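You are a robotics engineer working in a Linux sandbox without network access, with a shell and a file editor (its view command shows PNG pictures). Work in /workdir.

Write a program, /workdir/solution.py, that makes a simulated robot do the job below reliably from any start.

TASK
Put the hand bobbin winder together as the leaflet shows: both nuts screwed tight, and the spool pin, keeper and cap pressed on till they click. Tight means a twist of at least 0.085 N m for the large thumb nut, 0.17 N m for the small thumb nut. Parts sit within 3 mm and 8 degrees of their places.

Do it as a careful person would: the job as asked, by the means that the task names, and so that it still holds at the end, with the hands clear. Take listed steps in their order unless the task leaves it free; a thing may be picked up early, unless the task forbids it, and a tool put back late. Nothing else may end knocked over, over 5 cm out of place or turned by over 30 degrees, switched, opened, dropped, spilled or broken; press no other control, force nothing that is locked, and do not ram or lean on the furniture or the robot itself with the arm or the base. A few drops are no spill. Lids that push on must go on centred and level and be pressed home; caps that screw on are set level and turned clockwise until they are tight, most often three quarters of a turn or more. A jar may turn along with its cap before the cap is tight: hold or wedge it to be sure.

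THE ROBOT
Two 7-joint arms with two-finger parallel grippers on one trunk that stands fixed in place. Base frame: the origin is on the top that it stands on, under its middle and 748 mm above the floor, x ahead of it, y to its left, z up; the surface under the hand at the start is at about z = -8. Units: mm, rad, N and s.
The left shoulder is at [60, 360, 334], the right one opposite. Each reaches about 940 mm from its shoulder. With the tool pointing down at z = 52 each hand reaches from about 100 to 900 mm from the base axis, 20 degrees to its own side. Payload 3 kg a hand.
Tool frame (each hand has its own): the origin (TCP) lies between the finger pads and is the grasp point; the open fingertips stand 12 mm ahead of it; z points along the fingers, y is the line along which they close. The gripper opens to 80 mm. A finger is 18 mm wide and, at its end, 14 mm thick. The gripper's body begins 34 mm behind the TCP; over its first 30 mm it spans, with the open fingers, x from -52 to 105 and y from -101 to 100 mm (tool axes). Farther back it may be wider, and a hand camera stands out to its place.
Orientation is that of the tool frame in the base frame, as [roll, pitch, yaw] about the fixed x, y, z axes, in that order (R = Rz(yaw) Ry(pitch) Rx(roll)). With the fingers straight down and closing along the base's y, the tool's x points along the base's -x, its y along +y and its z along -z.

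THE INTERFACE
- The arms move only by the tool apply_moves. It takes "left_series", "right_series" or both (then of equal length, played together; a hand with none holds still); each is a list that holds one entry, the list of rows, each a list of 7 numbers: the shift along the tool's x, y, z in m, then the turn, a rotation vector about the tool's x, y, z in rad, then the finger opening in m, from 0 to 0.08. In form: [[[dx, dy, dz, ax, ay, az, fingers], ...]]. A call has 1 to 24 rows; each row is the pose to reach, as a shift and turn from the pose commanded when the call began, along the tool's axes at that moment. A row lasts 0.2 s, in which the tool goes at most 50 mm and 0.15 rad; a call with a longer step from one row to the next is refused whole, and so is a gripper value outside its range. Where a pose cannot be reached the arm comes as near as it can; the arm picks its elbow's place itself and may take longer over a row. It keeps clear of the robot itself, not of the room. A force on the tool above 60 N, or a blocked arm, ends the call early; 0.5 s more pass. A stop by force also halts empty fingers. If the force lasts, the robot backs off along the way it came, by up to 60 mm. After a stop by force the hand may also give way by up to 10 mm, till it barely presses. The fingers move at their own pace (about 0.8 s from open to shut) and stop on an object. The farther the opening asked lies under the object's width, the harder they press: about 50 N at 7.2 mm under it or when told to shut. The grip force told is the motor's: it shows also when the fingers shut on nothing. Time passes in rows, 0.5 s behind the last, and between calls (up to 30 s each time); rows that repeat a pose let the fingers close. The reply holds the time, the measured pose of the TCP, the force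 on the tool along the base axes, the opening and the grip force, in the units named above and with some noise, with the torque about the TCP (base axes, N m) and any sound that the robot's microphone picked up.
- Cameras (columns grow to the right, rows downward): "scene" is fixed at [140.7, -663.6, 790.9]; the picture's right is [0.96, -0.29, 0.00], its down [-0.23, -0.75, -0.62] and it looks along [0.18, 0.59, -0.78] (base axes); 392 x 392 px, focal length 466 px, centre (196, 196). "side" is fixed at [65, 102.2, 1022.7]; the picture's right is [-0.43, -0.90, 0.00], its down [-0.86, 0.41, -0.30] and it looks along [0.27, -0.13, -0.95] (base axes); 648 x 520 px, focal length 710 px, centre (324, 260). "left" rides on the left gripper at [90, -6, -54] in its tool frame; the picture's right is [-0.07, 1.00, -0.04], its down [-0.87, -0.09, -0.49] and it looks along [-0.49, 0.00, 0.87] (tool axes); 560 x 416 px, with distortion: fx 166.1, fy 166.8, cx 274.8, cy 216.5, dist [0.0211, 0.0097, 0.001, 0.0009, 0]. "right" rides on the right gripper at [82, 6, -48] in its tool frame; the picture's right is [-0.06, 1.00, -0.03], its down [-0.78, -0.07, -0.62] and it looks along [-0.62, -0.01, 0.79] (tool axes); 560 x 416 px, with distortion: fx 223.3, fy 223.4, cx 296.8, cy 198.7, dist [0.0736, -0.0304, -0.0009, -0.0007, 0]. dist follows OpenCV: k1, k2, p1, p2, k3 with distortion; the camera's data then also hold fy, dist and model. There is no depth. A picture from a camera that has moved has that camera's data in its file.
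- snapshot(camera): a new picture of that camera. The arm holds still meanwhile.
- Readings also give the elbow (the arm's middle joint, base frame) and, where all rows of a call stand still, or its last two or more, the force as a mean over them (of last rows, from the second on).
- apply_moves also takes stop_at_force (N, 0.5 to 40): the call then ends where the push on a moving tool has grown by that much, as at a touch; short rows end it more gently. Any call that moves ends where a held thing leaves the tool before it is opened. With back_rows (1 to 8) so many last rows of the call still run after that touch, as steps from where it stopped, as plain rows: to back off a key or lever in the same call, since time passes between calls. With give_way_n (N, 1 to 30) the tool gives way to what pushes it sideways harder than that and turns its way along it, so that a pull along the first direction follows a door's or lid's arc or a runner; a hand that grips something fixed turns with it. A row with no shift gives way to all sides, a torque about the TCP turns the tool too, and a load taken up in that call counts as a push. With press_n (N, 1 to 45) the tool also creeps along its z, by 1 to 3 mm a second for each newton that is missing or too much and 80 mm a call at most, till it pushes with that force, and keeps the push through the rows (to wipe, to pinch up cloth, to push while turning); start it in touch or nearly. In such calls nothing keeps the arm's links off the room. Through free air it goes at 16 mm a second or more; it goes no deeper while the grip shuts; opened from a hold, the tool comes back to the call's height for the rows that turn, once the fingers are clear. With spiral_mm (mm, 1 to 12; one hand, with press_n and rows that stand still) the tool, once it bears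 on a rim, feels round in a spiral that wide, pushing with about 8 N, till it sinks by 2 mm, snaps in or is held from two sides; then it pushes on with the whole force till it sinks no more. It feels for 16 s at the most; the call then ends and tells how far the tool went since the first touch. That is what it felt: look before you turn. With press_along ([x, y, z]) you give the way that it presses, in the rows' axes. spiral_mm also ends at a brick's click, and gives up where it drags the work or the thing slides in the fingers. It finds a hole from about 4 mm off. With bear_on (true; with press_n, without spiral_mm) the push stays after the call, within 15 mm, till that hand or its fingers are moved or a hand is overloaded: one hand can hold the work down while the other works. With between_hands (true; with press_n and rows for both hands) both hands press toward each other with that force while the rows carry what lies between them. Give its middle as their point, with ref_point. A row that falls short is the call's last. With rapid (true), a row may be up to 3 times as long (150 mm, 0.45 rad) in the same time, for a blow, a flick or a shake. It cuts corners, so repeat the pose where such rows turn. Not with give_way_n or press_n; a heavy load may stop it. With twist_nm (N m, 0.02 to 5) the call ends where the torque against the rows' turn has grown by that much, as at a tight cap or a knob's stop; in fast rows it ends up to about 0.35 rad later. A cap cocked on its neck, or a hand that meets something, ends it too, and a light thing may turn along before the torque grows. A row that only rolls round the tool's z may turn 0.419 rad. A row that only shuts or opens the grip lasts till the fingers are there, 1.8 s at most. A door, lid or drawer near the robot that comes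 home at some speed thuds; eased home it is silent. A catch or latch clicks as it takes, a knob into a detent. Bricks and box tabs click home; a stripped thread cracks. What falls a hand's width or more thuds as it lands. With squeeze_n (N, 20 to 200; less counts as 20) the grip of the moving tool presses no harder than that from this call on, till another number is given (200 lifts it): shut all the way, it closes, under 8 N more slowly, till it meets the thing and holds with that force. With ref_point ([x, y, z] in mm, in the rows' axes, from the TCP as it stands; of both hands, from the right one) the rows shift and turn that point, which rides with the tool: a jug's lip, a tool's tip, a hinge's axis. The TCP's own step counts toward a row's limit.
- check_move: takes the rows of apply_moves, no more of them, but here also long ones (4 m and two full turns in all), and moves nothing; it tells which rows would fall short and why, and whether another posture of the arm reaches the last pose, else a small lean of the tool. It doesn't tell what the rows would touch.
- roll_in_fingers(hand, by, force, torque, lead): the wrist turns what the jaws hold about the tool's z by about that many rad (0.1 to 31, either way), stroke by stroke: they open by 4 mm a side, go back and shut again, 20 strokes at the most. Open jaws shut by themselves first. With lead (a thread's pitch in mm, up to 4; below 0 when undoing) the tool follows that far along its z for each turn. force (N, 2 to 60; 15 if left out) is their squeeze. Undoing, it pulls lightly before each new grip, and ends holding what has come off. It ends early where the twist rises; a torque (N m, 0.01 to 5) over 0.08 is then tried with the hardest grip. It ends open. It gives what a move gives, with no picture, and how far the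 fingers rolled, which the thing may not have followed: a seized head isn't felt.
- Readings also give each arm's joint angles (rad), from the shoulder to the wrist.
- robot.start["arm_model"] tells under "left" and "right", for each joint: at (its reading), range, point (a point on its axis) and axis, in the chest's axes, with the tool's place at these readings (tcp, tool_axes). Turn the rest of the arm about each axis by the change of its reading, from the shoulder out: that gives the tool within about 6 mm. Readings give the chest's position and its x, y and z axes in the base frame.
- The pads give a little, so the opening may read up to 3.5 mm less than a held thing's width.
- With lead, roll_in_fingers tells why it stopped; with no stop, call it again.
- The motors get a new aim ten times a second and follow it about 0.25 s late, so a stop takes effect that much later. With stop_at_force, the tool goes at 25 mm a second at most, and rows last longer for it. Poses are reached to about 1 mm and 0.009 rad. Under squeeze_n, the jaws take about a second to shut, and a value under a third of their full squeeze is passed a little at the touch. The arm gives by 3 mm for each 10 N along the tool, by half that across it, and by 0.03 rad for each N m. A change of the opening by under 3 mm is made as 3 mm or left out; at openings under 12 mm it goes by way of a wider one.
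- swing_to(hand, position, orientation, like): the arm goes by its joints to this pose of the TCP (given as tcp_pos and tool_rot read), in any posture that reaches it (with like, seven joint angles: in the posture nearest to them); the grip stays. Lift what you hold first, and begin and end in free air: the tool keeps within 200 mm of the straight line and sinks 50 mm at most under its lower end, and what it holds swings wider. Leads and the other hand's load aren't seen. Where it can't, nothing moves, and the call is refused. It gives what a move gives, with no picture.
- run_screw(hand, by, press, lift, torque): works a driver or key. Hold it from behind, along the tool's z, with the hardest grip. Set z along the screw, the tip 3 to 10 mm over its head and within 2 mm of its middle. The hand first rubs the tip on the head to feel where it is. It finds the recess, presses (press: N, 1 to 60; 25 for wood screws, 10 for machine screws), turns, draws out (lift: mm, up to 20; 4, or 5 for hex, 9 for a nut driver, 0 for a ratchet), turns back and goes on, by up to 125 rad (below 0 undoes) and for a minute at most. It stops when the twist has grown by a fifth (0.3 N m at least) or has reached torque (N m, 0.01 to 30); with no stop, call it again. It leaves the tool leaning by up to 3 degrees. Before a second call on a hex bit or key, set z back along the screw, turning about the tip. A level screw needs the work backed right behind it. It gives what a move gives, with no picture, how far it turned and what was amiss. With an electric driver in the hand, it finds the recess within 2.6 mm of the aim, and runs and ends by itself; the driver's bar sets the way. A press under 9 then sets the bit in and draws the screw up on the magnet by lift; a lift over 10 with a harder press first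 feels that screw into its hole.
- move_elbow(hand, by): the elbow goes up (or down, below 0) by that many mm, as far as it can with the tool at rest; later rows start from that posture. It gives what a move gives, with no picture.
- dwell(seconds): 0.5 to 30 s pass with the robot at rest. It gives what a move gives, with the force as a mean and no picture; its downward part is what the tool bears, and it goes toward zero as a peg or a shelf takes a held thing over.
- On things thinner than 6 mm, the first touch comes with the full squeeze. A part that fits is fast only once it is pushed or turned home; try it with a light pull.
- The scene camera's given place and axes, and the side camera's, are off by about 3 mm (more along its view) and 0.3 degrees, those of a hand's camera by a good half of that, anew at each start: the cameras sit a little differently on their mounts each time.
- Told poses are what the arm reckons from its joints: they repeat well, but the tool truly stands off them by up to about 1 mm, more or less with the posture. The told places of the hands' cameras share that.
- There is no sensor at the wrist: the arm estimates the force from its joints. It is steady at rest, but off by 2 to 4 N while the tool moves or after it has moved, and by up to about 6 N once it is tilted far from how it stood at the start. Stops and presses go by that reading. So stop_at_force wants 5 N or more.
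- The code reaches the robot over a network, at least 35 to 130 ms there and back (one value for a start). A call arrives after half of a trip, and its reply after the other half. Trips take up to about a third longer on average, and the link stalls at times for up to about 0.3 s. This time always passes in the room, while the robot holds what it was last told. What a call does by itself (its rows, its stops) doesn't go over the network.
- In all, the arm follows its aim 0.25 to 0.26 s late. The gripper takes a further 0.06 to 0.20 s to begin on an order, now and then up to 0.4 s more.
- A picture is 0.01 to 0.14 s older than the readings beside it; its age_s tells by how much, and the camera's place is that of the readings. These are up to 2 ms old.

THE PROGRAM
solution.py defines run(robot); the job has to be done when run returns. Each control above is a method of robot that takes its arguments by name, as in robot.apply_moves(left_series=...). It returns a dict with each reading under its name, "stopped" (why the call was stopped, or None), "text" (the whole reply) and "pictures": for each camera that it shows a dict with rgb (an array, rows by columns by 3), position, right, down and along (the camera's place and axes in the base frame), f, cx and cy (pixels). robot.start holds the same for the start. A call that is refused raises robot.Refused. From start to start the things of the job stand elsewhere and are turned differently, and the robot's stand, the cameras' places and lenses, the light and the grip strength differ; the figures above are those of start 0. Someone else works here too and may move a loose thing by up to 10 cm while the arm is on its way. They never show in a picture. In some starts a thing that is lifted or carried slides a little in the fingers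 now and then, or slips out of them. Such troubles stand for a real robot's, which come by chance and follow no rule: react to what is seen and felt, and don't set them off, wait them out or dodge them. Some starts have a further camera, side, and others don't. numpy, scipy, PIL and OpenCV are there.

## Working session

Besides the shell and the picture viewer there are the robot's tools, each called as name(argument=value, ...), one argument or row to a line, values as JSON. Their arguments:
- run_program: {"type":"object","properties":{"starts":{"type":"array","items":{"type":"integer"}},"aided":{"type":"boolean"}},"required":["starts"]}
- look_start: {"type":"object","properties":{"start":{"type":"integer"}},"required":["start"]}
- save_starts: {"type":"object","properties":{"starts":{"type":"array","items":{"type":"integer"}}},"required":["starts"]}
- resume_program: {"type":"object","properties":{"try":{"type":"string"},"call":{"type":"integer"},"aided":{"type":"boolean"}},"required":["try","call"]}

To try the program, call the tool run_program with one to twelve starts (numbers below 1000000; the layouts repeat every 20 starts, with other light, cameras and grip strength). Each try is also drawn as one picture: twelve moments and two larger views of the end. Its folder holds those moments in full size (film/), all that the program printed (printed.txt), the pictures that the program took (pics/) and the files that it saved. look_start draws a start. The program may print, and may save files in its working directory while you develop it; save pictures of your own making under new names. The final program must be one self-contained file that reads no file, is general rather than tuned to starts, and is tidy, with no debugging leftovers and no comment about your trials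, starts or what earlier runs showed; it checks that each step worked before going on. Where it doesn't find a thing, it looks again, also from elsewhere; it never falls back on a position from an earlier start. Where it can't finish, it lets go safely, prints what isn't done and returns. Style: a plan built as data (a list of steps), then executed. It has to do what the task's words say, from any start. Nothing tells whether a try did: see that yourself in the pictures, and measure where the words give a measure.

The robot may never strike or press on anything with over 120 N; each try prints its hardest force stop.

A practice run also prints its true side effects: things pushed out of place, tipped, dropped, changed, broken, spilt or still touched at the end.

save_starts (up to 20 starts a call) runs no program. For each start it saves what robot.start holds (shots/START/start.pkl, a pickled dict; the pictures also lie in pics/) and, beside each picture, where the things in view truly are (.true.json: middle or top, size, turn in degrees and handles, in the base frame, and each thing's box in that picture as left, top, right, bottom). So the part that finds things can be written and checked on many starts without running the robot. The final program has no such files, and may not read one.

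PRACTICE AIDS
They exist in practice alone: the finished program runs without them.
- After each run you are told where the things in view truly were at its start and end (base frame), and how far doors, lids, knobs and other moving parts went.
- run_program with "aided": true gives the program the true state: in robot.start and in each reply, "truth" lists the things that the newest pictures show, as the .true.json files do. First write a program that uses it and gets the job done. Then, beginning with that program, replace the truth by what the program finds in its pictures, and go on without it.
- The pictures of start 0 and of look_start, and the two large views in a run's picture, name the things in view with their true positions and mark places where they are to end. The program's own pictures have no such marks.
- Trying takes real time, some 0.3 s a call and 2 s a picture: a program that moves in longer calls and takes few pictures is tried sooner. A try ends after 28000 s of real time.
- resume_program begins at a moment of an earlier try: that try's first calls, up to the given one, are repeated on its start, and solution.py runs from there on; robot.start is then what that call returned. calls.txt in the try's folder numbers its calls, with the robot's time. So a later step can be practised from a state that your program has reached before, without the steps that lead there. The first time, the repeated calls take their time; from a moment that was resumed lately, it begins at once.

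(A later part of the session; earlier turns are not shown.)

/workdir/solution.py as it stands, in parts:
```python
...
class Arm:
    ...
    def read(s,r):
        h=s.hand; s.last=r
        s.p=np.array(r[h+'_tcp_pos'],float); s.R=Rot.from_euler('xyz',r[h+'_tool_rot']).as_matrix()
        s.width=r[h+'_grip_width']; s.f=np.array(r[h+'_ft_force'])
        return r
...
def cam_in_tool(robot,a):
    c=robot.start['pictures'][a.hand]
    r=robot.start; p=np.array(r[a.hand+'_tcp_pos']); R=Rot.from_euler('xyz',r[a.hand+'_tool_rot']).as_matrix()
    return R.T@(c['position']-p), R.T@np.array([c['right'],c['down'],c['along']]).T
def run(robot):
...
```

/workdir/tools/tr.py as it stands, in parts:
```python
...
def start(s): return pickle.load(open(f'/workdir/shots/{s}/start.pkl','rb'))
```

View /workdir/v/a.png

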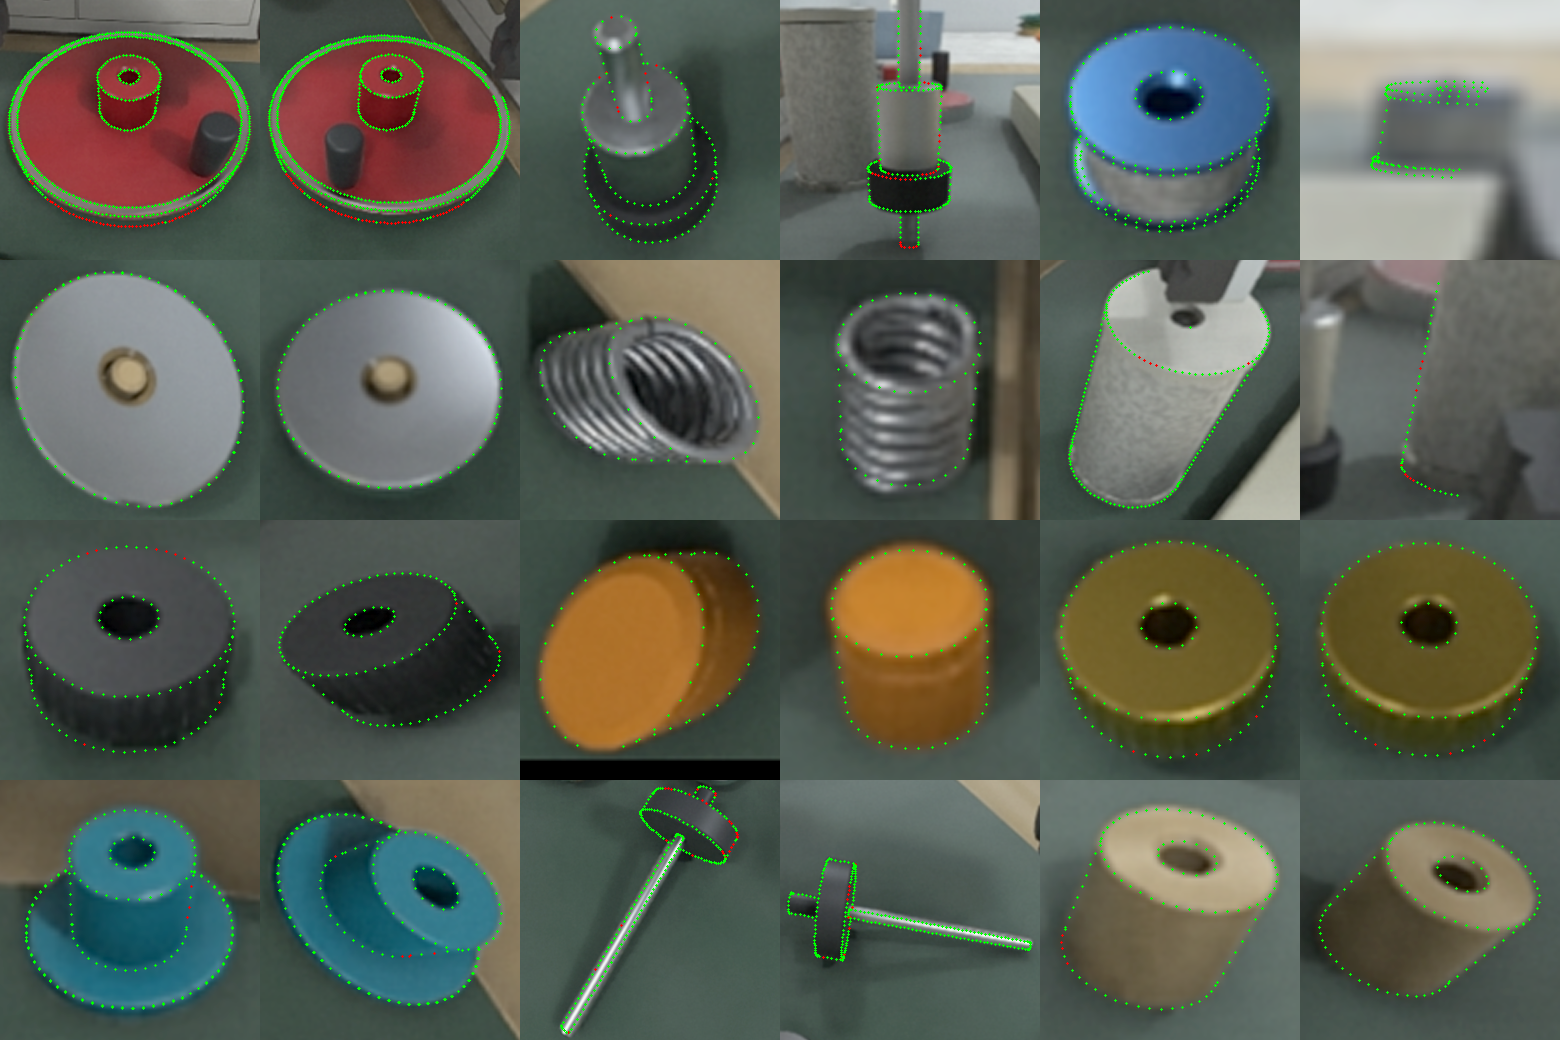

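```bash
cd /workdir
cat > src/a_kit.py <<'E'
"""Puts the hand bobbin winder together. Units: mm, rad, N, s."""
import re
from dataclasses import dataclass, field, replace

import cv2
import numpy as np
from scipy.optimize import least_squares
from scipy.spatial.transform import Rotation

# --------------------------------------------------------------------------- the kit
# Shapes are stacks of upright cylinders (radius, bottom, top) at nominal size; one of no
# height is a ring drawn on a face, such as the mouth of a bore. The scale is measured.

PROFILES = {
    "crank wheel": [(54.6, 1, 11.8), (13, 11.8, 30), (4.2, 30, 30), (50.9, 11.8, 11.8)],
    "large thumb nut": [(14.65, 2.5, 14), (4.2, 14, 14)],
    "drive spindle": [(3, 0, 15.3), (13, 15.3, 24.6), (9, 24.6, 45.7), (3, 45.7, 66)],
    "long-arm bobbin": [(12.4, 0.2, 1.2), (11.6, 1.2, 10.2), (12.4, 10.2, 11.2), (4.1, 11.2, 11.2)],
    "bobbin keeper": [(8, 0.8, 14.3)],
    "tension disc": [(17, 1, 4.9), (4.2, 4.9, 4.9)],
    "tension spring": [(7.2, 1.5, 15.6)],
    "small thumb nut": [(12.55, 4, 14), (3.2, 14, 14)],
    "spool pin": [(3.9, 0, 13), (18.7, 13, 22.7), (3, 22.7, 98.5)],
    "large spool": [(20, 0.5, 62), (3.9, 62, 62)],
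    "spool cap": [(16, 1.5, 3), (8.9, 3, 17), (3.1, 17, 17)],
    "holder": [(11, 0.5, 18.5), (4, 18.5, 18.5)],
}
HEIGHT = {name: max(top for _, _, top in rows) for name, rows in PROFILES.items()}
RADIUS = {name: max(r for r, _, _ in rows) for name, rows in PROFILES.items()}

# The base, in its own frame: x along it toward the wheel, z up from the board.
PLATE_HALF, PLATE_CORNER, PLATE_TOP = (119.7, 65.8), 14.5, 21.0
POSTS = {
    "axle": ((50.0, 4.1), [(11.85, PLATE_TOP, 34.6), (3.9, 34.6, 77.0)]),
    "bush": ((-12.15, -24.95), [(8.65, PLATE_TOP, 35.6), (3.85, 35.6, 35.6)]),
    "stud": ((-80.0, -33.85), [(8.85, PLATE_TOP, 34.6), (2.9, 34.6, 72.7)]),
    "socket": ((-85.0, 34.05), [(10.75, PLATE_TOP, 34.8), (3.95, 34.8, 34.8)]),
}
BOARD_THICKNESS, PEG_HEIGHT = 10.0, 12.0

UP = np.array([0.0, 0.0, 1.0])


class Trouble(Exception):
    """A step did not go as it should."""


def unit(v):
    return v / np.maximum(np.linalg.norm(v, axis=-1, keepdims=True), 1e-9)


def turn(vector):
    return Rotation.from_rotvec(vector).as_matrix()


def wrap(angle):
    return (angle + np.pi) % (2 * np.pi) - np.pi


def stack(profile, x=0.0, y=0.0, z=0.0):
    """Rows (x, y, radius, bottom, top) of a profile that stands at x, y, z."""
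    return np.array([(x, y, r, z + low, z + high) for r, low, high in profile], float)


@dataclass
class Body:
    """A shape at a pose: its foot's place, its axes and its scale."""
    name: str
    pos: np.ndarray
    rot: np.ndarray
    scale: float
    rows: np.ndarray = None

    def __post_init__(self):
        self.pos = np.array(self.pos, float)
        if self.rows is None:
            self.rows = stack(PROFILES[self.name])

    def world(self, points):
        return self.scale * np.asarray(points, float) @ self.rot.T + self.pos

    def local(self, points):
        return (np.asarray(points, float) - self.pos) @ self.rot / self.scale

    def at(self, height):
        return self.world([0, 0, height])

    @property
    def axis(self):
        return self.rot[:, 2]


E
cat > src/b_vision.py <<'E'
# --------------------------------------------------------------------------- pictures

def hand_boxes(opening):
    """Boxes (low corner, high corner) round the fingers and the palm, in the tool frame."""
    boxes = [([-33, -104, -110], [33, 104, -33])]
    for side in (1, -1):
        for half, inner, outer, back, front in ((10.5, -1, 17, -8, 13), (11.5, 3, 24, -20, -8),
                                                (12.5, 8, 30, -36, -20)):
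            low, high = sorted((side * (opening / 2 + inner), side * (opening / 2 + outer)))
            boxes.append(([-half, low, back], [half, high, front]))
    return np.array(boxes, float)


class View:
    """A hand camera's picture, with the camera's and the hand's pose."""

    def __init__(self, picture, tcp, tool, opening, mount_error):
        self.rgb = picture["rgb"]
        self.image = self.rgb.astype(np.float32)
        self.focal = np.array([picture["f"], picture.get("fy", picture["f"])])
        self.centre = np.array([picture["cx"], picture["cy"]])
        self.dist = np.array(picture.get("dist", np.zeros(5)), float)
        self.tcp, self.tool, self.opening = tcp, tool, opening
        u, _, vt = np.linalg.svd(np.array([picture[k] for k in ("right", "down", "along")]).T)
        self.told = np.array(picture["position"], float), u @ vt
        self.correct(mount_error)

    def correct(self, mount_error):
        """The error is a shift in the tool frame and a turn in hundredths of a radian."""
        self.pos = self.told[0] + self.tool @ mount_error[:3]
        self.axes = self.told[1] @ turn(mount_error[3:] / 100)

    def project(self, points):
        d = (points - self.pos) @ self.axes
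        depth = np.maximum(d[..., 2], 1e-3)
        x, y = d[..., 0] / depth, d[..., 1] / depth
        k1, k2, p1, p2, k3 = self.dist
        r2 = np.minimum(x * x + y * y, 3.5)
        k = 1 + r2 * (k1 + r2 * (k2 + r2 * k3))
        bent = [x * k + 2 * p1 * x * y + p2 * (r2 + 2 * x * x),
                y * k + 2 * p2 * x * y + p1 * (r2 + 2 * y * y)]
        return np.clip(np.stack(bent, -1) * self.focal + self.centre, -1e4, 1e4)

    def sample(self, pixels, image=None, how=cv2.INTER_LINEAR):
        pixels = pixels.astype(np.float32)
        return cv2.remap(self.image if image is None else image, pixels[..., 0], pixels[..., 1],
                         how, borderMode=cv2.BORDER_REPLICATE)

    def sees(self, points):
        """Which points lie in the picture and are not hidden by the hand."""
        pixels = self.project(points)
        size = np.array(self.rgb.shape[1::-1])
        seen = ((pixels > 3) & (pixels < size - 4)).all(-1)
        seen &= unit(points - self.pos) @ self.axes[:, 2] > 0.48
        eye = (self.pos - self.tcp) @ self.tool
        rays = (points - self.pos) @ self.tool + 1e-9
        for low, high in hand_boxes(self.opening):
            a, b = (low - eye) / rays, (high - eye) / rays
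            enter, leave = np.minimum(a, b).max(-1), np.maximum(a, b).min(-1)
            seen &= ~((enter < leave) & (enter < 1) & (leave > 0))
        return seen


def hidden(eye, points, rows):
    """Which points the cylinders hide from the eye; all in the cylinders' frame."""
    ray = eye - points + 1e-9
    covered = np.zeros(len(points), bool)
    a = (ray[:, :2] ** 2).sum(1)
    for x, y, r, low, high in rows[rows[:, 4] > rows[:, 3]]:
        off = points[:, :2] - (x, y)
        b = (off * ray[:, :2]).sum(1)
        root = np.sqrt(np.maximum(b * b - a * ((off ** 2).sum(1) - (r - 0.15) ** 2), 0))
        u, w = (low + 0.05 - points[:, 2]) / ray[:, 2], (high - 0.05 - points[:, 2]) / ray[:, 2]
        enter = np.maximum((-b - root) / a, np.minimum(u, w))
        leave = np.minimum((-b + root) / a, np.maximum(u, w))
        covered |= (enter < leave) & (leave > 0) & (enter < 1)
    return covered


def plate_rim(step=4.0):
    """Points and tangents round the top of the base plate."""
    half = np.array(PLATE_HALF)
    points, tangents = [], []
    for quarter in range(4):
        out = np.round([np.cos(quarter * np.pi / 2), np.sin(quarter * np.pi / 2)])
        along = np.array([-out[1], out[0]])
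        reach = abs(along @ half) - PLATE_CORNER
        for t in np.arange(-reach, reach, step):
            points.append([*(out * half + t * along), PLATE_TOP])
            tangents.append([*along, 0])
        for angle in (quarter + np.linspace(0.1, 0.9, 5)) * np.pi / 2:
            out = np.array([np.cos(angle), np.sin(angle)])
            points.append([*(np.sign(out) * (half - PLATE_CORNER) + PLATE_CORNER * out), PLATE_TOP])
            tangents.append([-out[1], out[0], 0])
    return np.array(points), np.array(tangents)


PLATE_RIM = plate_rim()


def outline(body, view, others=()):
    """Points and tangents, in the body's frame, of those of its edges that the view shows."""
    eye = body.local(view.pos)
    points, tangents = ([PLATE_RIM[0]], [PLATE_RIM[1]]) if body.name == "base" else ([], [])
    for x, y, r, low, high in body.rows:
        distance = np.linalg.norm(eye - (x, y, high))
        step = 2.5 * distance / view.focal[0]
        angle = np.linspace(0, 2 * np.pi, int(np.clip(2 * np.pi * r / step, 8, 90)), endpoint=False)
        for z in {low, high}:
            points.append(np.c_[x + r * np.cos(angle), y + r * np.sin(angle), np.full_like(angle, z)])
            tangents.append(np.c_[-np.sin(angle), np.cos(angle), np.zeros_like(angle)])
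        aside = np.hypot(eye[0] - x, eye[1] - y)
        count = int((high - low) / step * aside / distance)
        if aside > r and count:
            z = low + (np.arange(count) + 0.5) / count * (high - low)
            for side in (1, -1):
                a = np.arctan2(eye[1] - y, eye[0] - x) + side * np.arccos(r / aside)
                points.append(np.c_[np.tile([x + r * np.cos(a), y + r * np.sin(a)], (count, 1)), z])
                tangents.append(np.tile(UP, (count, 1)))
    points, tangents = np.vstack(points), np.vstack(tangents)
    placed = body.world(points)
    seen = view.sees(placed) & ~hidden(eye, points, body.rows)
    for other in others:
        seen &= ~hidden(other.local(view.pos), other.local(placed), other.rows)
    return points[seen], tangents[seen]


def edge_normals(body, view, points, tangents):
    pixels = view.project(body.world(points))
    along = unit(view.project(body.world(points + 0.2 * tangents)) - pixels)
    return pixels, np.c_[-along[:, 1], along[:, 0]]


def find_edges(view, pixels, normals, reach):
    """For each pixel, how far along its normal the picture has an edge, and how clear it is."""
    steps = np.arange(-reach - 1.5, reach + 1.51, 0.5)
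    line = pixels[:, None] + steps[None, :, None] * normals[:, None]
    along = (normals[:, ::-1] * (1, -1))[:, None]
    colour = sum(view.sample(line + k * along, how=cv2.INTER_CUBIC) for k in (-1, 0, 1)) / 3
    slope = np.linalg.norm(colour[:, 2:] - colour[:, :-2], axis=-1)
    slope /= colour.mean((1, 2))[:, None] + 40
    before, here, after, steps = slope[:, :-2], slope[:, 1:-1], slope[:, 2:], steps[2:-2]
    merit = ((here >= before) & (here > after)) * np.sqrt(here) * np.exp(-0.72 * (steps / reach) ** 2)
    best = np.arange(len(pixels)), merit.argmax(1)
    bend = np.minimum(before[best] - 2 * here[best] + after[best], -1e-9)
    offset = steps[best[1]] + np.clip(0.25 * (before[best] - after[best]) / bend, -0.25, 0.25)
    return offset, np.clip((here[best] - 0.025) / 0.09, 0, 1) * (merit[best] > 0)


def shifted(body, change):
    """The body after a shift, a turn about its middle (rad / 100) and a growth (percent)."""
    middle = np.array([0, 0, (body.rows[:, 3].min() + body.rows[:, 4].max()) / 2])
    rot = turn(change[3:6] / 100) @ body.rot
    pos = body.world(middle) + change[:3] - body.scale * rot @ middle
    return replace(body, pos=pos, rot=rot, scale=body.scale * (1 + change[6] / 100))


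def fit(body, views, shift, lean=(0, 0, 0), growth=0, reaches=(4, 2.5, 1.5), others=(), mount=None):
    """Moves the body till its outline lies on the pictures' edges.

    shift (mm), lean (rad) and growth (percent) tell how far it may be off. A camera's mount
    error, if given, is refined in place. Returns the body and the share of its outline found.
    """
    spread = np.r_[shift, 100 * np.array(lean), growth, [3, 3, 3, 0.4, 0.4, 0.4]]
    spread[7:] *= mount is not None
    free = spread > 0
    change = np.r_[np.zeros(7), np.zeros(6) if mount is None else mount]

    def adopt(values):
        change[free] = values
        if mount is not None:
            mount[:] = change[7:]
            for view in views:
                view.correct(mount)
        return shifted(body, change)

    def misfit(values):
        moved = adopt(values)
        gaps = np.concatenate([((view.project(moved.world(points)) - found) * normals).sum(1) * clear
                               for view, points, found, normals, clear in matches])
        softened = np.sign(gaps) * softness * np.sqrt(np.log1p((gaps / softness) ** 2))
        return np.r_[softened, 0.7 * values / spread[free]]

    moved = adopt(change[free])
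    for reach in reaches:
        matches, softness = [], reach / 4
        for view in views:
            points, tangents = outline(moved, view, others)
            if len(points):
                pixels, normals = edge_normals(moved, view, points, tangents)
                offset, clear = find_edges(view, pixels, normals, reach)
                matches.append((view, points, pixels + offset[:, None] * normals, normals, clear))
        if not matches:
            return moved, 0.0
        moved = adopt(least_squares(misfit, change[free], method="lm", diff_step=None,
                                    max_nfev=6 * (free.sum() + 1)).x)
    found = [clear * (abs(((view.project(moved.world(points)) - found) * normals).sum(1)) < 0.8)
             for view, points, found, normals, clear in matches]
    return moved, float(np.concatenate(found).mean())


E
cat > src/c_hand.py <<'E'
# --------------------------------------------------------------------------- the arms

FINGERS_DOWN = np.diag([-1.0, 1.0, -1.0])
FINGERTIP = 12.0
WIDE_OPEN = 80.0


def tool_axes(yaw, tilt=0.0):
    """At yaw 0 the camera is on the robot's side; a tilt swings the fingers away from it."""
    return turn([0, 0, yaw]) @ turn([0, -tilt, 0]) @ FINGERS_DOWN


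class Hand:
    def __init__(self, robot, side):
        self.robot, self.side = robot, side
        self.sign = 1 if side == "left" else -1
        self.shoulder = np.array(robot.start.get("arm_model", {}).get(side, {"point": [[60, 360 * self.sign]]})["point"][0][:2])
        self.mount_error = np.zeros(6)
        self.note(robot.start)
        self.opening = min(self.width, WIDE_OPEN)
        self.yaw, self.tilt = self.bearing(self.pos) + self.sign * self.joints[6], 0.0
        self.resync()

    def note(self, reply):
        self.reply = reply
        self.pos = np.array(reply[self.side + "_tcp_pos"], float)
        self.rot = Rotation.from_euler("xyz", reply[self.side + "_tool_rot"]).as_matrix()
        self.force = np.array(reply[self.side + "_ft_force"], float)
        self.width = reply[self.side + "_grip_width"]
        self.joints = reply[self.side + "_joint angles"]
        return reply

    def resync(self):
        """Takes the measured pose for the commanded one, after a call that chose its own way."""
        self.aim, self.aim_rot = self.pos.copy(), self.rot.copy()
        self.yaw += wrap(np.arctan2(-self.rot[0, 1], self.rot[1, 1]) - self.yaw)

    def bearing(self, pos):
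        return np.arctan2(*(pos[:2] - self.shoulder)[::-1])

    def play(self, poses, **options):
        """Goes through poses (place, axes), one a row."""
        while poses:
            part, poses = poses[:20], poses[20:]
            rows = [[*((pos - self.aim) @ self.aim_rot / 1000),
                     *Rotation.from_matrix(self.aim_rot.T @ rot).as_rotvec(), self.opening / 1000]
                    for pos, rot in part]
            series = {self.side + "_series": [np.array(rows).tolist()]}
            reply = self.note(self.robot.apply_moves(**series, **options))
            self.aim, self.aim_rot = part[-1]
            if reply["stopped"] or "press_n" in options:
                self.resync()
                break
        return reply

    def path(self, pos, yaw, tilt, step):
        count = max(np.linalg.norm(pos - self.aim) / step,
                    np.hypot(yaw - self.yaw, tilt - self.tilt) / 0.135, 1)
        return [(self.aim + t * (pos - self.aim),
                 tool_axes(self.yaw + t * (yaw - self.yaw), self.tilt + t * (tilt - self.tilt)))
                for t in np.linspace(0, 1, int(np.ceil(count)) + 1)[1:]]

    def move(self, pos, yaw=None, tilt=None, step=35.0, rest=0, **options):
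        yaw, tilt = self.yaw if yaw is None else yaw, self.tilt if tilt is None else tilt
        poses = self.path(np.array(pos, float), yaw, tilt, step)
        self.yaw, self.tilt = yaw, tilt
        return self.play(poses + poses[-1:] * rest, **options)

    def grip(self, opening, **options):
        self.opening = float(np.clip(opening, 0, WIDE_OPEN))
        return self.play([(self.aim, self.aim_rot)] * 3, **options)

    def look(self):
        picture = self.robot.snapshot(camera=self.side)["pictures"][self.side]
        return View(picture, self.pos, self.rot, self.width, self.mount_error)


E
cat > tools/x_common.py <<'E'
import pickle
np.set_printoptions(precision=2,suppress=True,linewidth=170)
LOG=[]
def extra(r):
    return ' | '.join(l for l in r['text'].split('\n') if not re.match(r'(left_|right_|chest|time|left joints|right joints)',l))
def say(h,tag): print(tag,h.pos,'aim',h.aim-h.pos,'F',h.force,'w',h.width,h.reply[h.side+'_finger_force'],'Mz',h.reply[h.side+'_moment'][2],extra(h.reply))
def park(h):
    h.move([*h.aim[:2],max(h.aim[2],200)]); h.move([400,h.sign*480,300],0,0)
def travel(h,p,yaw,z=170,tilt=0):
    h.move([*h.aim[:2],max(z,h.aim[2])]); h.move([p[0],p[1],z],yaw,tilt); h.move(p,rest=2)
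def base_body(t):
    s=t['size'][0]/240
    return Body('base',[*t['centre'][:2],t['foot_top_z'][0]],turn([0,0,np.radians(t['yaw'])]),s,np.vstack([stack(p,*xy) for xy,p in POSTS.values()]))
def calibrate(h,base):
    V=[]; c=base.pos+[0,0,0]; b=h.bearing(c)
    for q,z,t in ((1.1,110,0),(-0.1,170,0),(-1.2,110,0),(-2.3,130,0),(-0.6,130,0.4),(-0.6,130,-0.45)):
        yaw=b+h.sign*q; R=tool_axes(yaw)
        h.move(c+[0,0,z]-R[:,0]*(30*(t>=0)),yaw,t,rest=2); V.append(h.look())
    base,q=fit(base,V,(5,5,5),(0,0,.05),2,(8,5,3,2,1.5),mount=h.mount_error)
    print('cal',h.side,base.pos,base.scale,q,h.mount_error); h.base=base
    LOG.append(('cal',base,V))
def settle(h,p,tol=0.25):
    p=np.array(p,float); corr=np.zeros(3)
    for i in range(6):
        h.play([(p+corr+[0,0,z],tool_axes(h.yaw,h.tilt)) for z in (6,6,4,2,0,0)])
        e=p-h.pos; print('   settle',e)
        if np.linalg.norm(e[:2])<tol and abs(e[2])<0.6: break
        corr+=e*(1 if i==0 else .7)
def two_views(h,p,yaw,z,ahead=55):
    R=tool_axes(yaw)
    travel(h,np.array([*p[:2],z+10])-R[:,0]*ahead,yaw); a=h.look()
    h.move(np.array([*p[:2],z])-R[:,0]*(ahead-55),rest=2); return [a,h.look()]
def pick(h,t,yaw,tip,r,sq=200):
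    s=h.base.scale; name=t['name']
    b=Body(name,[*t['centre'][:2],t['foot_top_z'][0]],np.eye(3),s)
    h.opening=80
    V=two_views(h,b.pos,yaw,max(b.pos[2]+HEIGHT[name]*s+25,h.base.pos[2]+55))
    b,q=fit(b,V,(3,3,2)); print(name,b.pos,q); LOG.append((name,b,V))
    h.grip(2*r*s+10)
    g=b.at(tip)+UP*12
    h.move(g+UP*6,step=10); settle(h,g)
    h.grip(0,squeeze_n=sq); say(h,'gripped')
    off=(b.pos-h.pos)@h.rot; print('off',off); off[1]=0
    h.move(h.aim+UP*25,step=8,rest=1); say(h,'lifted')
    v=h.look(); hb=replace(b,pos=h.pos+h.rot@off); hb2,q=fit(hb,[v],(1,1,.01)); print('inhand',(hb2.pos-hb.pos)@h.rot,q); LOG.append((name+' held',hb2,[v]))
    return off
def target(h,post,yaw,z,others,ahead=55):
    p=h.base.world([*POSTS[post][0],0])
    V=two_views(h,p,yaw,z,ahead)
    b,q=fit(h.base,V,(2,2,.5),(0,0,.02),others=others); h.base=b; LOG.append((post,b,V))
    print('target',post,b.world([*POSTS[post][0],0])-p,q)
    return b.world([*POSTS[post][0],0]),V
def seat(h,name,post,z): return Body(name,h.base.world([*POSTS[post][0],z]),np.eye(3),h.base.scale)
def dump():
    for _,_,V in LOG:
        for v in V: v.image=None
    pickle.dump([(n,b.__dict__,[v.__dict__ for v in V]) for n,b,V in LOG],open('log.pkl','wb'))
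def run(robot):
    try: main(robot)
    finally: dump()
E
cat > tools/x1.py <<'E'
def main(robot):
    T={t['name']:t for t in robot.start['truth']}
    L,R=Hand(robot,'left'),Hand(robot,'right')
    base=base_body(T['winder base'])
    park(L); R.move([400,-100,300]); calibrate(R,base); h=R; s=h.base.scale
    off=pick(h,T['crank wheel'],0.9,16,13)
    p,V=target(h,'axle',0.9,base.pos[2]+135,[Body('crank wheel',[0,0,0],np.eye(3),s)],ahead=75)
    def tcp(z): return p+UP*z*s-tool_axes(h.yaw)@off
    h.move(tcp(77)+UP*12); settle(h,tcp(77)+UP*2.5)
    d=h.aim-h.pos
    for z in (75,70,60,45,37,30):
        h.move(tcp(z)+d,step=2,stop_at_force=8); say(h,'down %d %s'%(z,(h.pos-tcp(0))/s))
        if h.reply['stopped']: break
    h.grip(40); h.move(h.aim+UP*50)
    W=seat(h,'crank wheel','axle',35)
    off=pick(h,T['large thumb nut'],1.5,5,14.7)
    p,V=target(h,'axle',1.5,base.pos[2]+120,[W])
    w,q=fit(W,V,(2,2,2)); print('wheel',h.base.local(w.pos),q)
    h.move(tcp(77)+UP*12); settle(h,tcp(77)+UP*2.5)
    d=h.aim-h.pos
    for z in (77,76,75,74,73,72,70,66):
        h.move(tcp(z)+d,step=1,stop_at_force=8); say(h,'down %d %s'%(z,(h.pos-tcp(0))/s))
        if h.reply['stopped'] or h.force[2]>6: break
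    for i in range(8):
        r=h.note(robot.roll_in_fingers(hand=h.side,by=6.28,force=15,torque=0.12,lead=1.25)); h.resync(); say(h,'roll %s'%((h.pos-tcp(0))/s)); print(r['time'],h.joints)
        v=h.look(); n=Body('large thumb nut',h.pos+h.rot@off,np.eye(3),s); n.pos[:2]=p[:2]; n,q=fit(n,[v],(.1,.1,4),reaches=(8,5,3,2)); print('nut',h.base.local(n.pos),q); LOG.append(('nut',n,[v]))
        if 'twist' in extra(r) and 'no ' not in extra(r): break
E
cat src/a_kit.py src/b_vision.py src/c_hand.py tools/x_common.py tools/x1.py > solution.py
```

```text
(no output)
```

run_program(
  starts=[4],
  aided=true,
)

```text
start 4: the program ran to its end; ended at 270 s after 84 calls; force stops 0; side effects: the hand isn't clear of handwinder wheel nut; picture: runs/006_start4/film.png
truly, at the start (base frame, mm): crank wheel middle [492.0, -90.0, 28.0], turned -133.0 degrees; drive spindle middle [478.0, 149.0, 42.0], turned 17.0 degrees; long-arm bobbin middle [302.0, -272.0, 15.0], turned 26.0 degrees; tension disc middle [394.0, 303.0, 24.0], turned -98.0 degrees; tension disc middle [396.0, 372.0, 24.0], turned -91.0 degrees; tension spring middle [525.0, -300.0, 17.0], turned 72.0 degrees; large spool middle [512.0, 78.0, 40.0], turned 179.0 degrees; large thumb nut middle [313.0, -149.0, 16.0], turned -14.0 degrees; bobbin keeper middle [449.0, 437.0, 17.0], turned 13.0 degrees; small thumb nut middle [411.0, 416.0, 16.0], turned 30.0 degrees; spool pin middle [327.0, 337.0, 22.0], turned 148.0 degrees; spool cap middle [527.0, -199.0, 18.0], turned -155.0 degrees; bobbin winder leaflet middle [664.0, 43.0, 132.0], turned -91.0 degrees; winder base middle [355.0, 50.0, 48.0], turned -91.0 degrees; project board middle [389.0, 49.0, 14.0], turned -91.0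 degrees
truly, at the end (base frame, mm): crank wheel middle [436.0, -152.0, 28.0], turned -133.0 degrees; drive spindle middle [478.0, 149.0, 42.0], turned 17.0 degrees; long-arm bobbin middle [302.0, -272.0, 15.0], turned 26.0 degrees; tension disc middle [395.0, 303.0, 24.0], turned -98.0 degrees; tension disc middle [396.0, 372.0, 24.0], turned -91.0 degrees; tension spring middle [525.0, -300.0, 17.0], turned 72.0 degrees; large spool middle [512.0, 78.0, 40.0], turned 179.0 degrees; large thumb nut middle [357.0, 0.0, 81.0], turned 106.0 degrees; bobbin keeper middle [449.0, 437.0, 17.0], turned 13.0 degrees; small thumb nut middle [411.0, 416.0, 16.0], turned 30.0 degrees; spool pin middle [329.0, 339.0, 22.0], turned 99.0 degrees; spool cap middle [527.0, -198.0, 18.0], turned -155.0 degrees; winder base middle [354.0, 49.0, 48.0], turned -91.0 degrees; project board middle [389.0, 49.0, 14.0], turned -91.0 degrees; bobbin winder leaflet middle [664.0, 43.0, 132.0], turned -91.0 degrees
]
lifted [ 313.1 -148.3   51.2] aim [ 0.23  0.16 -0.08] F [-0.2 -1.9 -0.7] w 27.3 45.6 Mz -0.13 
inhand [-1.02 -0.34 -0.  ] 0.6739016771316528
target axle [-0.22 -0.01 -0.34] 0.8166172504425049
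wheel [49.76  3.81 37.65] 0.11476191133260727
   settle [-0.47  0.26 -0.31]
   settle [-0.17 -0.24  0.39]
   settle [-0.07 -0.04  0.09]
down 77 [ 0.27  0.04 77.52] [357.7   0.6 102.1] aim [-0.92  0.02 -0.44] F [ 1.7 -1.1  2.3] w 27.3 45.8 Mz -0.1 
down 76 [ 0.27  0.14 76.29] [357.7   0.7 100.9] aim [-0.92 -0.08 -0.22] F [1.2 0.  0.4] w 27.3 46.2 Mz -0.1 
down 75 [ 0.17 -0.06 75.06] [357.6   0.5  99.7] aim [-0.82  0.12  0.  ] F [1.1 1.7 1.3] w 27.3 46.5 Mz -0.08 
down 74 [ 0.07  0.14 74.04] [357.5   0.7  98.7] aim [-0.72 -0.08  0.03] F [0.7 1.7 1.2] w 27.3 45.7 Mz -0.03 
down 73 [-0.44 -0.06 72.81] [357.    0.5  97.5] aim [0. 0. 0.] F [0.9 0.  0.6] w 27.3 45.7 Mz -0.03 stopped in row 1 (right hand): the force on the tool changed by as much as was asked; the commanded pose now lies on the row's line, as far along as the tool got
roll [-0.55 -0.98 71.28] [356.9  -0.4  96. ] aim [0. 0. 0.] F [-1.8 -0.7  0.7] w 42.6 0.1 Mz -0.01 fingers rolled: 6.283 | strokes: 4
119.2 [0.454, 0.248, 0.391, 2.501, -0.195, 0.424, -0.476]
nut [49.97  3.85 72.18] 0.5625365972518921
roll [-0.24 -0.57 69.74] [357.2  -0.   94.5] aim [0. 0. 0.] F [ 0.8 -2.4  2.2] w 42.6 0.1 Mz 0.0 fingers rolled: 6.283 | strokes: 4
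149.6 [0.419, 0.258, 0.422, 2.499, -0.229, 0.424, -0.454]
nut [49.98  3.96 70.95] 0.6388344168663025
roll [-0.34 -0.88 68.1 ] [357.1  -0.3  92.9] aim [0. 0. 0.] F [ 0.4  0.3 -0.2] w 42.6 0.0 Mz -0.13 fingers rolled: 6.283 | strokes: 4
180.7 [0.4, 0.264, 0.438, 2.499, -0.248, 0.421, -0.431]
nut [49.98  3.92 69.49] 0.6129593253135681
roll [-0.14 -0.88 66.67] [357.3  -0.3  91.5] aim [0. 0. 0.] F [-0.1 -0.5  0.6] w 42.6 0.1 Mz -0.13 fingers rolled: 6.283 | strokes: 4
210.7 [0.37, 0.274, 0.464, 2.494, -0.243, 0.428, -0.436]
nut [49.98  4.01 67.99] 0.5872305631637573
roll [-0.14 -0.37 65.44] [357.3   0.2  90.3] aim [0. 0. 0.] F [ 0.5 -0.9  0.5] w 42.6 0.1 Mz -0.1 fingers rolled: 6.283 | strokes: 4
242.0 [0.368, 0.281, 0.466, 2.487, -0.248, 0.435, -0.429]
nut [49.99  3.93 67.17] 0.5715280175209045
roll [ 0.05 -0.37 64.21] [357.5   0.2  89.1] aim [0. 0. 0.] F [ 1.7 -1.8 -0.2] w 42.6 0.0 Mz -0.02 fingers rolled: 3.857 | strokes: 4 | stopped: the twist at the wrist rose to the torque asked for
269.4 [0.374, 0.284, 0.461, 2.489, -0.229, 0.428, -0.354]
nut [50.    4.09 66.15] 0.5819968581199646
```

```bash
cd /workdir; cat runs/006*/printed.txt
```

```text
cal right [354.54  49.51   9.32] 0.9770854759597867 0.8997949361801147 [ 1.15  1.81 -2.4  -0.17 -0.09  0.02]
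crank wheel [492.76 -90.46  10.59] 0.06146087870001793
   settle [-0.34 -0.06  0.22]
   settle [0.06 0.14 0.02]
gripped [492.7 -90.6  38.2] aim [-0.28  0.08  0.24] F [-0.1 -1.7  1.2] w 0.0 32.8 Mz -0.11 
off [-0.09  0.14 27.61]
lifted [492.6 -90.9  63.2] aim [-0.18  0.38  0.24] F [ 0.9  1.  -1. ] w 0.0 32.7 Mz -0.06 
inhand [ 0.46 -0.31  0.  ] 0.09032556414604187
target axle [ 0.08 -0.15  0.03] 0.910213828086853
   settle [-0.12 -0.14 -0.  ]
down 75 [ 0.12  0.25 75.26] [357.7   0.6 110.5] aim [-0.23 -0.38 -0.26] F [0.9 1.1 1.3] w 0.0 32.6 Mz 0.05 
down 70 [-0.19  0.14 70.14] [357.4   0.5 105.5] aim [ 0.07 -0.28 -0.14] F [ 0.5 -0.3  0.3] w 0.0 32.4 Mz -0.04 
down 60 [-0.39 -0.16 62.47] [357.2   0.2  98. ] aim [0. 0. 0.] F [ 0.4 -1.7  2.5] w 0.0 32.2 Mz -0.09 stopped in row 5 (right hand): the force on the tool changed by as much as was asked; the commanded pose now lies on the row's line, as far along as the tool got
large thumb nut [ 313.17 -148.31    9.05] 0.8311622142791748
   settle [-0.33  0.49  0.33]
   settle [ 0.37 -0.71 -0.17]
   settle [ 0.07  0.59 -0.27]
   settle [ 0.27 -0.31  0.23]
   settle [ 0.17 -0.11 -0.47]
gripped [ 313.  -148.2   26.4] aim [ 0.33  0.06 -0.28] F [ 0.3 -0.2  1.2] w 27.3 45.9 Mz -0.01 
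off [ 0.14 -0.33 17.35]
lifted [ 313.1 -148.3   51.2] aim [ 0.23  0.16 -0.08] F [-0.2 -1.9 -0.7] w 27.3 45.6 Mz -0.13 
inhand [-1.02 -0.34 -0.  ] 0.6739016771316528
target axle [-0.22 -0.01 -0.34] 0.8166172504425049
wheel [49.76  3.81 37.65] 0.11476191133260727
   settle [-0.47  0.26 -0.31]
   settle [-0.17 -0.24  0.39]
   settle [-0.07 -0.04  0.09]
down 77 [ 0.27  0.04 77.52] [357.7   0.6 102.1] aim [-0.92  0.02 -0.44] F [ 1.7 -1.1  2.3] w 27.3 45.8 Mz -0.1 
down 76 [ 0.27  0.14 76.29] [357.7   0.7 100.9] aim [-0.92 -0.08 -0.22] F [1.2 0.  0.4] w 27.3 46.2 Mz -0.1 
down 75 [ 0.17 -0.06 75.06] [357.6   0.5  99.7] aim [-0.82  0.12  0.  ] F [1.1 1.7 1.3] w 27.3 46.5 Mz -0.08 
down 74 [ 0.07  0.14 74.04] [357.5   0.7  98.7] aim [-0.72 -0.08  0.03] F [0.7 1.7 1.2] w 27.3 45.7 Mz -0.03 
down 73 [-0.44 -0.06 72.81] [357.    0.5  97.5] aim [0. 0. 0.] F [0.9 0.  0.6] w 27.3 45.7 Mz -0.03 stopped in row 1 (right hand): the force on the tool changed by as much as was asked; the commanded pose now lies on the row's line, as far along as the tool got
roll [-0.55 -0.98 71.28] [356.9  -0.4  96. ] aim [0. 0. 0.] F [-1.8 -0.7  0.7] w 42.6 0.1 Mz -0.01 fingers rolled: 6.283 | strokes: 4
119.2 [0.454, 0.248, 0.391, 2.501, -0.195, 0.424, -0.476]
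nut [49.97  3.85 72.18] 0.5625365972518921
roll [-0.24 -0.57 69.74] [357.2  -0.   94.5] aim [0. 0. 0.] F [ 0.8 -2.4  2.2] w 42.6 0.1 Mz 0.0 fingers rolled: 6.283 | strokes: 4
149.6 [0.419, 0.258, 0.422, 2.499, -0.229, 0.424, -0.454]
nut [49.98  3.96 70.95] 0.6388344168663025
roll [-0.34 -0.88 68.1 ] [357.1  -0.3  92.9] aim [0. 0. 0.] F [ 0.4  0.3 -0.2] w 42.6 0.0 Mz -0.13 fingers rolled: 6.283 | strokes: 4
180.7 [0.4, 0.264, 0.438, 2.499, -0.248, 0.421, -0.431]
nut [49.98  3.92 69.49] 0.6129593253135681
roll [-0.14 -0.88 66.67] [357.3  -0.3  91.5] aim [0. 0. 0.] F [-0.1 -0.5  0.6] w 42.6 0.1 Mz -0.13 fingers rolled: 6.283 | strokes: 4
210.7 [0.37, 0.274, 0.464, 2.494, -0.243, 0.428, -0.436]
nut [49.98  4.01 67.99] 0.5872305631637573
roll [-0.14 -0.37 65.44] [357.3   0.2  90.3] aim [0. 0. 0.] F [ 0.5 -0.9  0.5] w 42.6 0.1 Mz -0.1 fingers rolled: 6.283 | strokes: 4
242.0 [0.368, 0.281, 0.466, 2.487, -0.248, 0.435, -0.429]
nut [49.99  3.93 67.17] 0.5715280175209045
roll [ 0.05 -0.37 64.21] [357.5   0.2  89.1] aim [0. 0. 0.] F [ 1.7 -1.8 -0.2] w 42.6 0.0 Mz -0.02 fingers rolled: 3.857 | strokes: 4 | stopped: the twist at the wrist rose to the torque asked for
269.4 [0.374, 0.284, 0.461, 2.489, -0.229, 0.428, -0.354]
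nut [50.    4.09 66.15] 0.5819968581199646
```

```bash
cd /workdir; python3 - <<'E'
s=open('tools/x_common.py').read()
s=s.replace("""    b,q=fit(b,V,(3,3,2)); print(name,b.pos,q); LOG.append((name,b,V))
""","""    b,q=fit(b,V,(3,3,2)); print(name,b.pos,q); LOG.append((name,b,V))
    if q<0.35:
        h.move(h.aim+UP*120)
        tt=[u for u in h.robot.snapshot(camera=h.side)['truth'] if u['name']==name]
        return pick(h,min(tt,key=lambda u:np.linalg.norm(np.array(u['centre'])-t['centre'])),yaw,tip,r,sq)
""").replace("e=p-h.pos; print('   settle',e)","e=p-h.pos").replace("        corr+=e*(1 if i==0 else .7)\n","        corr+=e*(1 if i==0 else .6)\n    print('   settle',i,e)\n")
s+='''
def place(h,off,post,yaw,top,zs,look,ahead=55,local=None,step=1,F=8):
    s=h.base.scale
    p,V=target(h,post,yaw,h.base.pos[2]+look,list(MOUNTED.values()),ahead)
    if local:
        w,q=fit(MOUNTED[local],V,(1,1,1),(.03,.03,0),others=[b for k,b in MOUNTED.items() if k!=local]); print('local',local,h.base.local(w.pos),w.axis*100,q); LOG.append((local,w,V))
        t=w.at(HEIGHT[local]); print('top offset',t-p); p[:2]=t[:2]
    def tcp(z): return p+UP*z*s-tool_axes(h.yaw)@off
    h.move(tcp(top)+UP*12); settle(h,tcp(top)+UP*2.5)
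    d=h.aim-h.pos
    for z in zs:
        h.move(tcp(z)+d,step=step,stop_at_force=F); say(h,'down %d %s'%(z,(h.pos-tcp(0))/s))
        if h.reply['stopped']: break
    return tcp
def release(h,name,post,z,w,up=30):
    h.grip(w); h.move(h.aim+UP*up,step=10); v=h.look(); h.move(h.aim+UP*10-h.rot[:,0]*50); V=[v,h.look()]
    b,q=fit(seat(h,name,post,z),V,(2,2,4),(.03,.03,0),reaches=(6,4,2.5,1.5),others=list(MOUNTED.values())); print('SEAT',name,h.base.local(b.pos),b.axis*100,q); LOG.append((name+' seat',b,V))
    MOUNTED[name]=b
def press(h,F,tcp):
    h.play([(h.aim,h.aim_rot)]*10,press_n=F); say(h,'press %d %s'%(F,(h.pos-tcp(0))/h.base.scale))
def roll(h,tcp,torque,lead,by=31):
    for i in range(6):
        r=h.note(h.robot.roll_in_fingers(hand=h.side,by=by,force=15,torque=torque,lead=lead)); h.resync(); h.opening=h.width; say(h,'roll %s'%((h.pos-tcp(0))/h.base.scale))
        if 'stopped' in extra(r): break
MOUNTED={}
'''
s=s.replace("    return ' | '.join(l for l in","    return ' | '.join(l[:90] for l in")
open('tools/x_common.py','w').write(s)
E
cat > tools/x2.py <<'E'
def main(robot):
    T={t['name']:t for t in robot.start['truth']}
    discs=[t for t in robot.start['truth'] if t['name']=='tension disc']
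    L,R=Hand(robot,'left'),Hand(robot,'right')
    base=base_body(T['winder base'])
    park(R); L.move([400,100,300]); calibrate(L,base); park(L); R.move([400,-100,300]); calibrate(R,base); h=R
    off=pick(h,T['crank wheel'],0.3,16,13); place(h,off,'axle',0.9,77,(72,40,36,30),135,75,step=2); release(h,'crank wheel','axle',35,40,50)
    off=pick(h,T['large thumb nut'],1.5,6,14.7); tcp=place(h,off,'axle',1.5,77,(75,70),120); roll(h,tcp,0.12,1.25); release(h,'large thumb nut','axle',65,45)
    off=pick(h,T['drive spindle'],0.5,33,9); place(h,off,'bush',2.0,36,(33,28,22,16),125); release(h,'drive spindle','bush',21,30,45)
    park(R); h=L
    off=pick(h,T['long-arm bobbin'],0,1.5,12.5); place(h,off,'bush',-1.1,87,(84,70,62),125,local='drive spindle'); release(h,'long-arm bobbin','bush',67,35,40)
    off=pick(h,T['bobbin keeper'],0,3,8); tcp=place(h,off,'bush',-1.1,87,(85,83,81,79,76),125,local='drive spindle')
    for F in (10,15,20,30,42): press(h,F,tcp)
    release(h,'bobbin keeper','bush',78,30)
    for i,d in enumerate(discs):
        off=pick(h,d,-1.5,-1.5,17); place(h,off,'stud',-1.5,73,(70,45+5*i,30),125,step=2); release(h,'tension disc','stud',35+5*i,42,60)
    park(L); h=R
    off=pick(h,T['tension spring'],0,3,7.5,20); place(h,off,'stud',1.5,73,(70,65,60),125,step=2); release(h,'tension spring','stud',45,25,45)
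    off=pick(h,T['small thumb nut'],0.5,4,12.5); tcp=place(h,off,'stud',1.5,73,(71,69,67,62),125); roll(h,tcp,0.22,1.0,12.5); release(h,'small thumb nut','stud',61,40)
    park(R)
E
cat src/a_kit.py src/b_vision.py src/c_hand.py tools/x_common.py tools/x2.py > solution.py
```

```text
(no output)
```

run_program(
  starts=[0],
  aided=true,
)

```text
start 0: the program did not end by itself; ended at 3620 s after 4492 calls; force stops 0; side effects: none; picture: runs/007_start0/film.png
truly, at the start (base frame, mm): crank wheel middle [407.0, -228.0, 18.0], turned -138.0 degrees; drive spindle middle [514.0, 28.0, 32.0], turned 117.0 degrees; long-arm bobbin middle [312.0, 328.0, 6.0], turned -178.0 degrees; tension disc middle [390.0, 201.0, 14.0], turned -95.0 degrees; tension disc middle [398.0, 266.0, 14.0], turned -110.0 degrees; tension spring middle [372.0, -394.0, 8.0], turned 97.0 degrees; large spool middle [463.0, 53.0, 30.0], turned -29.0 degrees; large thumb nut middle [297.0, -402.0, 8.0], turned 39.0 degrees; bobbin keeper middle [320.0, 147.0, 8.0], turned 4.0 degrees; small thumb nut middle [305.0, -222.0, 8.0], turned -100.0 degrees; spool pin middle [536.0, 250.0, 7.0], turned -76.0 degrees; spool cap middle [442.0, -392.0, 9.0], turned 42.0 degrees; bobbin winder leaflet middle [636.0, -60.0, 124.0], turned -97.0 degrees; project board middle [363.0, -39.0, 5.0], turned -96.0 degrees; winder base middle [331.0, -35.0, 37.0], turned -96.0 degrees
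truly, at the end (base frame, mm): crank wheel middle [329.0, -82.0, 51.0], turned -102.0 degrees; drive spindle middle [514.0, 28.0, 32.0], turned 117.0 degrees; long-arm bobbin middle [312.0, 328.0, 6.0], turned -178.0 degrees; tension disc middle [390.0, 201.0, 14.0], turned -95.0 degrees; tension disc middle [398.0, 266.0, 14.0], turned -110.0 degrees; tension spring middle [372.0, -394.0, 8.0], turned 97.0 degrees; large spool middle [463.0, 53.0, 30.0], turned -29.0 degrees; large thumb nut middle [297.0, -402.0, 8.0], turned 39.0 degrees; bobbin keeper middle [320.0, 147.0, 8.0], turned 4.0 degrees; small thumb nut middle [305.0, -222.0, 8.0], turned -100.0 degrees; spool pin middle [536.0, 250.0, 7.0], turned -76.0 degrees; spool cap middle [442.0, -392.0, 9.0], turned 42.0 degrees; winder base middle [331.0, -35.0, 37.0], turned -96.0 degrees; project board middle [363.0, -39.0, 5.0], turned -96.0 degrees; bobbin winder leaflet middle [636.0, -60.0, 124.0], turned -97.0 degrees
7. -402.    1.] 0.0
large thumb nut [ 297. -402.    1.] 0.0
large thumb nut [ 297. -402.    1.] 0.0
large thumb nut [ 297. -402.    1.] 0.0
large thumb nut [ 297. -402.    1.] 0.0
large thumb nut [ 297. -402.    1.] 0.0
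large thumb nut [ 297. -402.    1.] 0.0
large thumb nut [ 297. -402.    1.] 0.0
large thumb nut [ 297. -402.    1.] 0.0
large thumb nut [ 297. -402.    1.] 0.0
large thumb nut [ 297. -402.    1.] 0.0
large thumb nut [ 297. -402.    1.] 0.0
large thumb nut [ 297. -402.    1.] 0.0
large thumb nut [ 297. -402.    1.] 0.0
large thumb nut [ 297. -402.    1.] 0.0
large thumb nut [ 297. -402.    1.] 0.0
large thumb nut [ 297. -402.    1.] 0.0
large thumb nut [ 297. -402.    1.] 0.0
large thumb nut [ 297. -402.    1.] 0.0
large thumb nut [ 297. -402.    1.] 0.0
large thumb nut [ 297. -402.    1.] 0.0
large thumb nut [ 297. -402.    1.] 0.0
large thumb nut [ 297. -402.    1.] 0.0
large thumb nut [ 297. -402.    1.] 0.0
large thumb nut [ 297. -402.    1.] 0.0
large thumb nut [ 297. -402.    1.] 0.0
large thumb nut [ 297. -402.    1.] 0.0
large thumb nut [ 297. -402.    1.] 0.0
large thumb nut [ 297. -402.    1.] 0.0
large thumb nut [ 297. -402.    1.] 0.0
large thumb nut [ 297. -402.    1.] 0.0
large thumb nut [ 297. -402.    1.] 0.0
large thumb nut [ 297. -402.    1.] 0.0
large thumb nut [ 297. -402.    1.] 0.0
large thumb nut [ 297. -402.    1.] 0.0
large thumb nut [ 297. -402.    1.] 0.0
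large thumb nut [ 297. -402.    1.] 0.0
large thumb nut [ 297. -402.    1.] 0.0
large thumb nut [ 297. -402.    1.] 0.0
large thumb nut [ 297. -402.    1.] 0.0
large thumb nut [ 297. -402.    1.] 0.0
large thumb nut [ 297. -402.    1.] 0.0
large thumb nut [ 297. -402.    1.] 0.0
large thumb nut [ 297. -402.    1.] 0.0
large thumb nut [ 297. -402.    1.] 0.0
large thumb nut [ 297. -402.    1.] 0.0
large thumb nut [ 297. -402.    1.] 0.0
large thumb nut [ 297. -402.    1.] 0.0
large thumb nut [ 297. -402.    1.] 0.0
large thumb nut [ 297. -402.    1.] 0.0
large thumb nut [ 297. -402.    1.] 0.0
large thumb nut [ 297. -402.    1.] 0.0
large thumb nut [ 297. -402.    1.] 0.0
large thumb nut [ 297. -402.    1.] 0.0
large thumb nut [ 297. -402.    1.] 0.0
large thumb nut [ 297. -402.    1.] 0.0
large thumb nut [ 297. -402.    1.] 0.0
large thumb nut [ 297. -402.    1.] 0.0
large thumb nut [ 297. -402.    1.] 0.0
large thumb nut [ 297. -402.    1.] 0.0
large thumb nut [ 297. -402.    1.] 0.0
large thumb nut [ 297. -402.    1.] 0.0
large thumb nut [ 297. -402.    1.] 0.0
```

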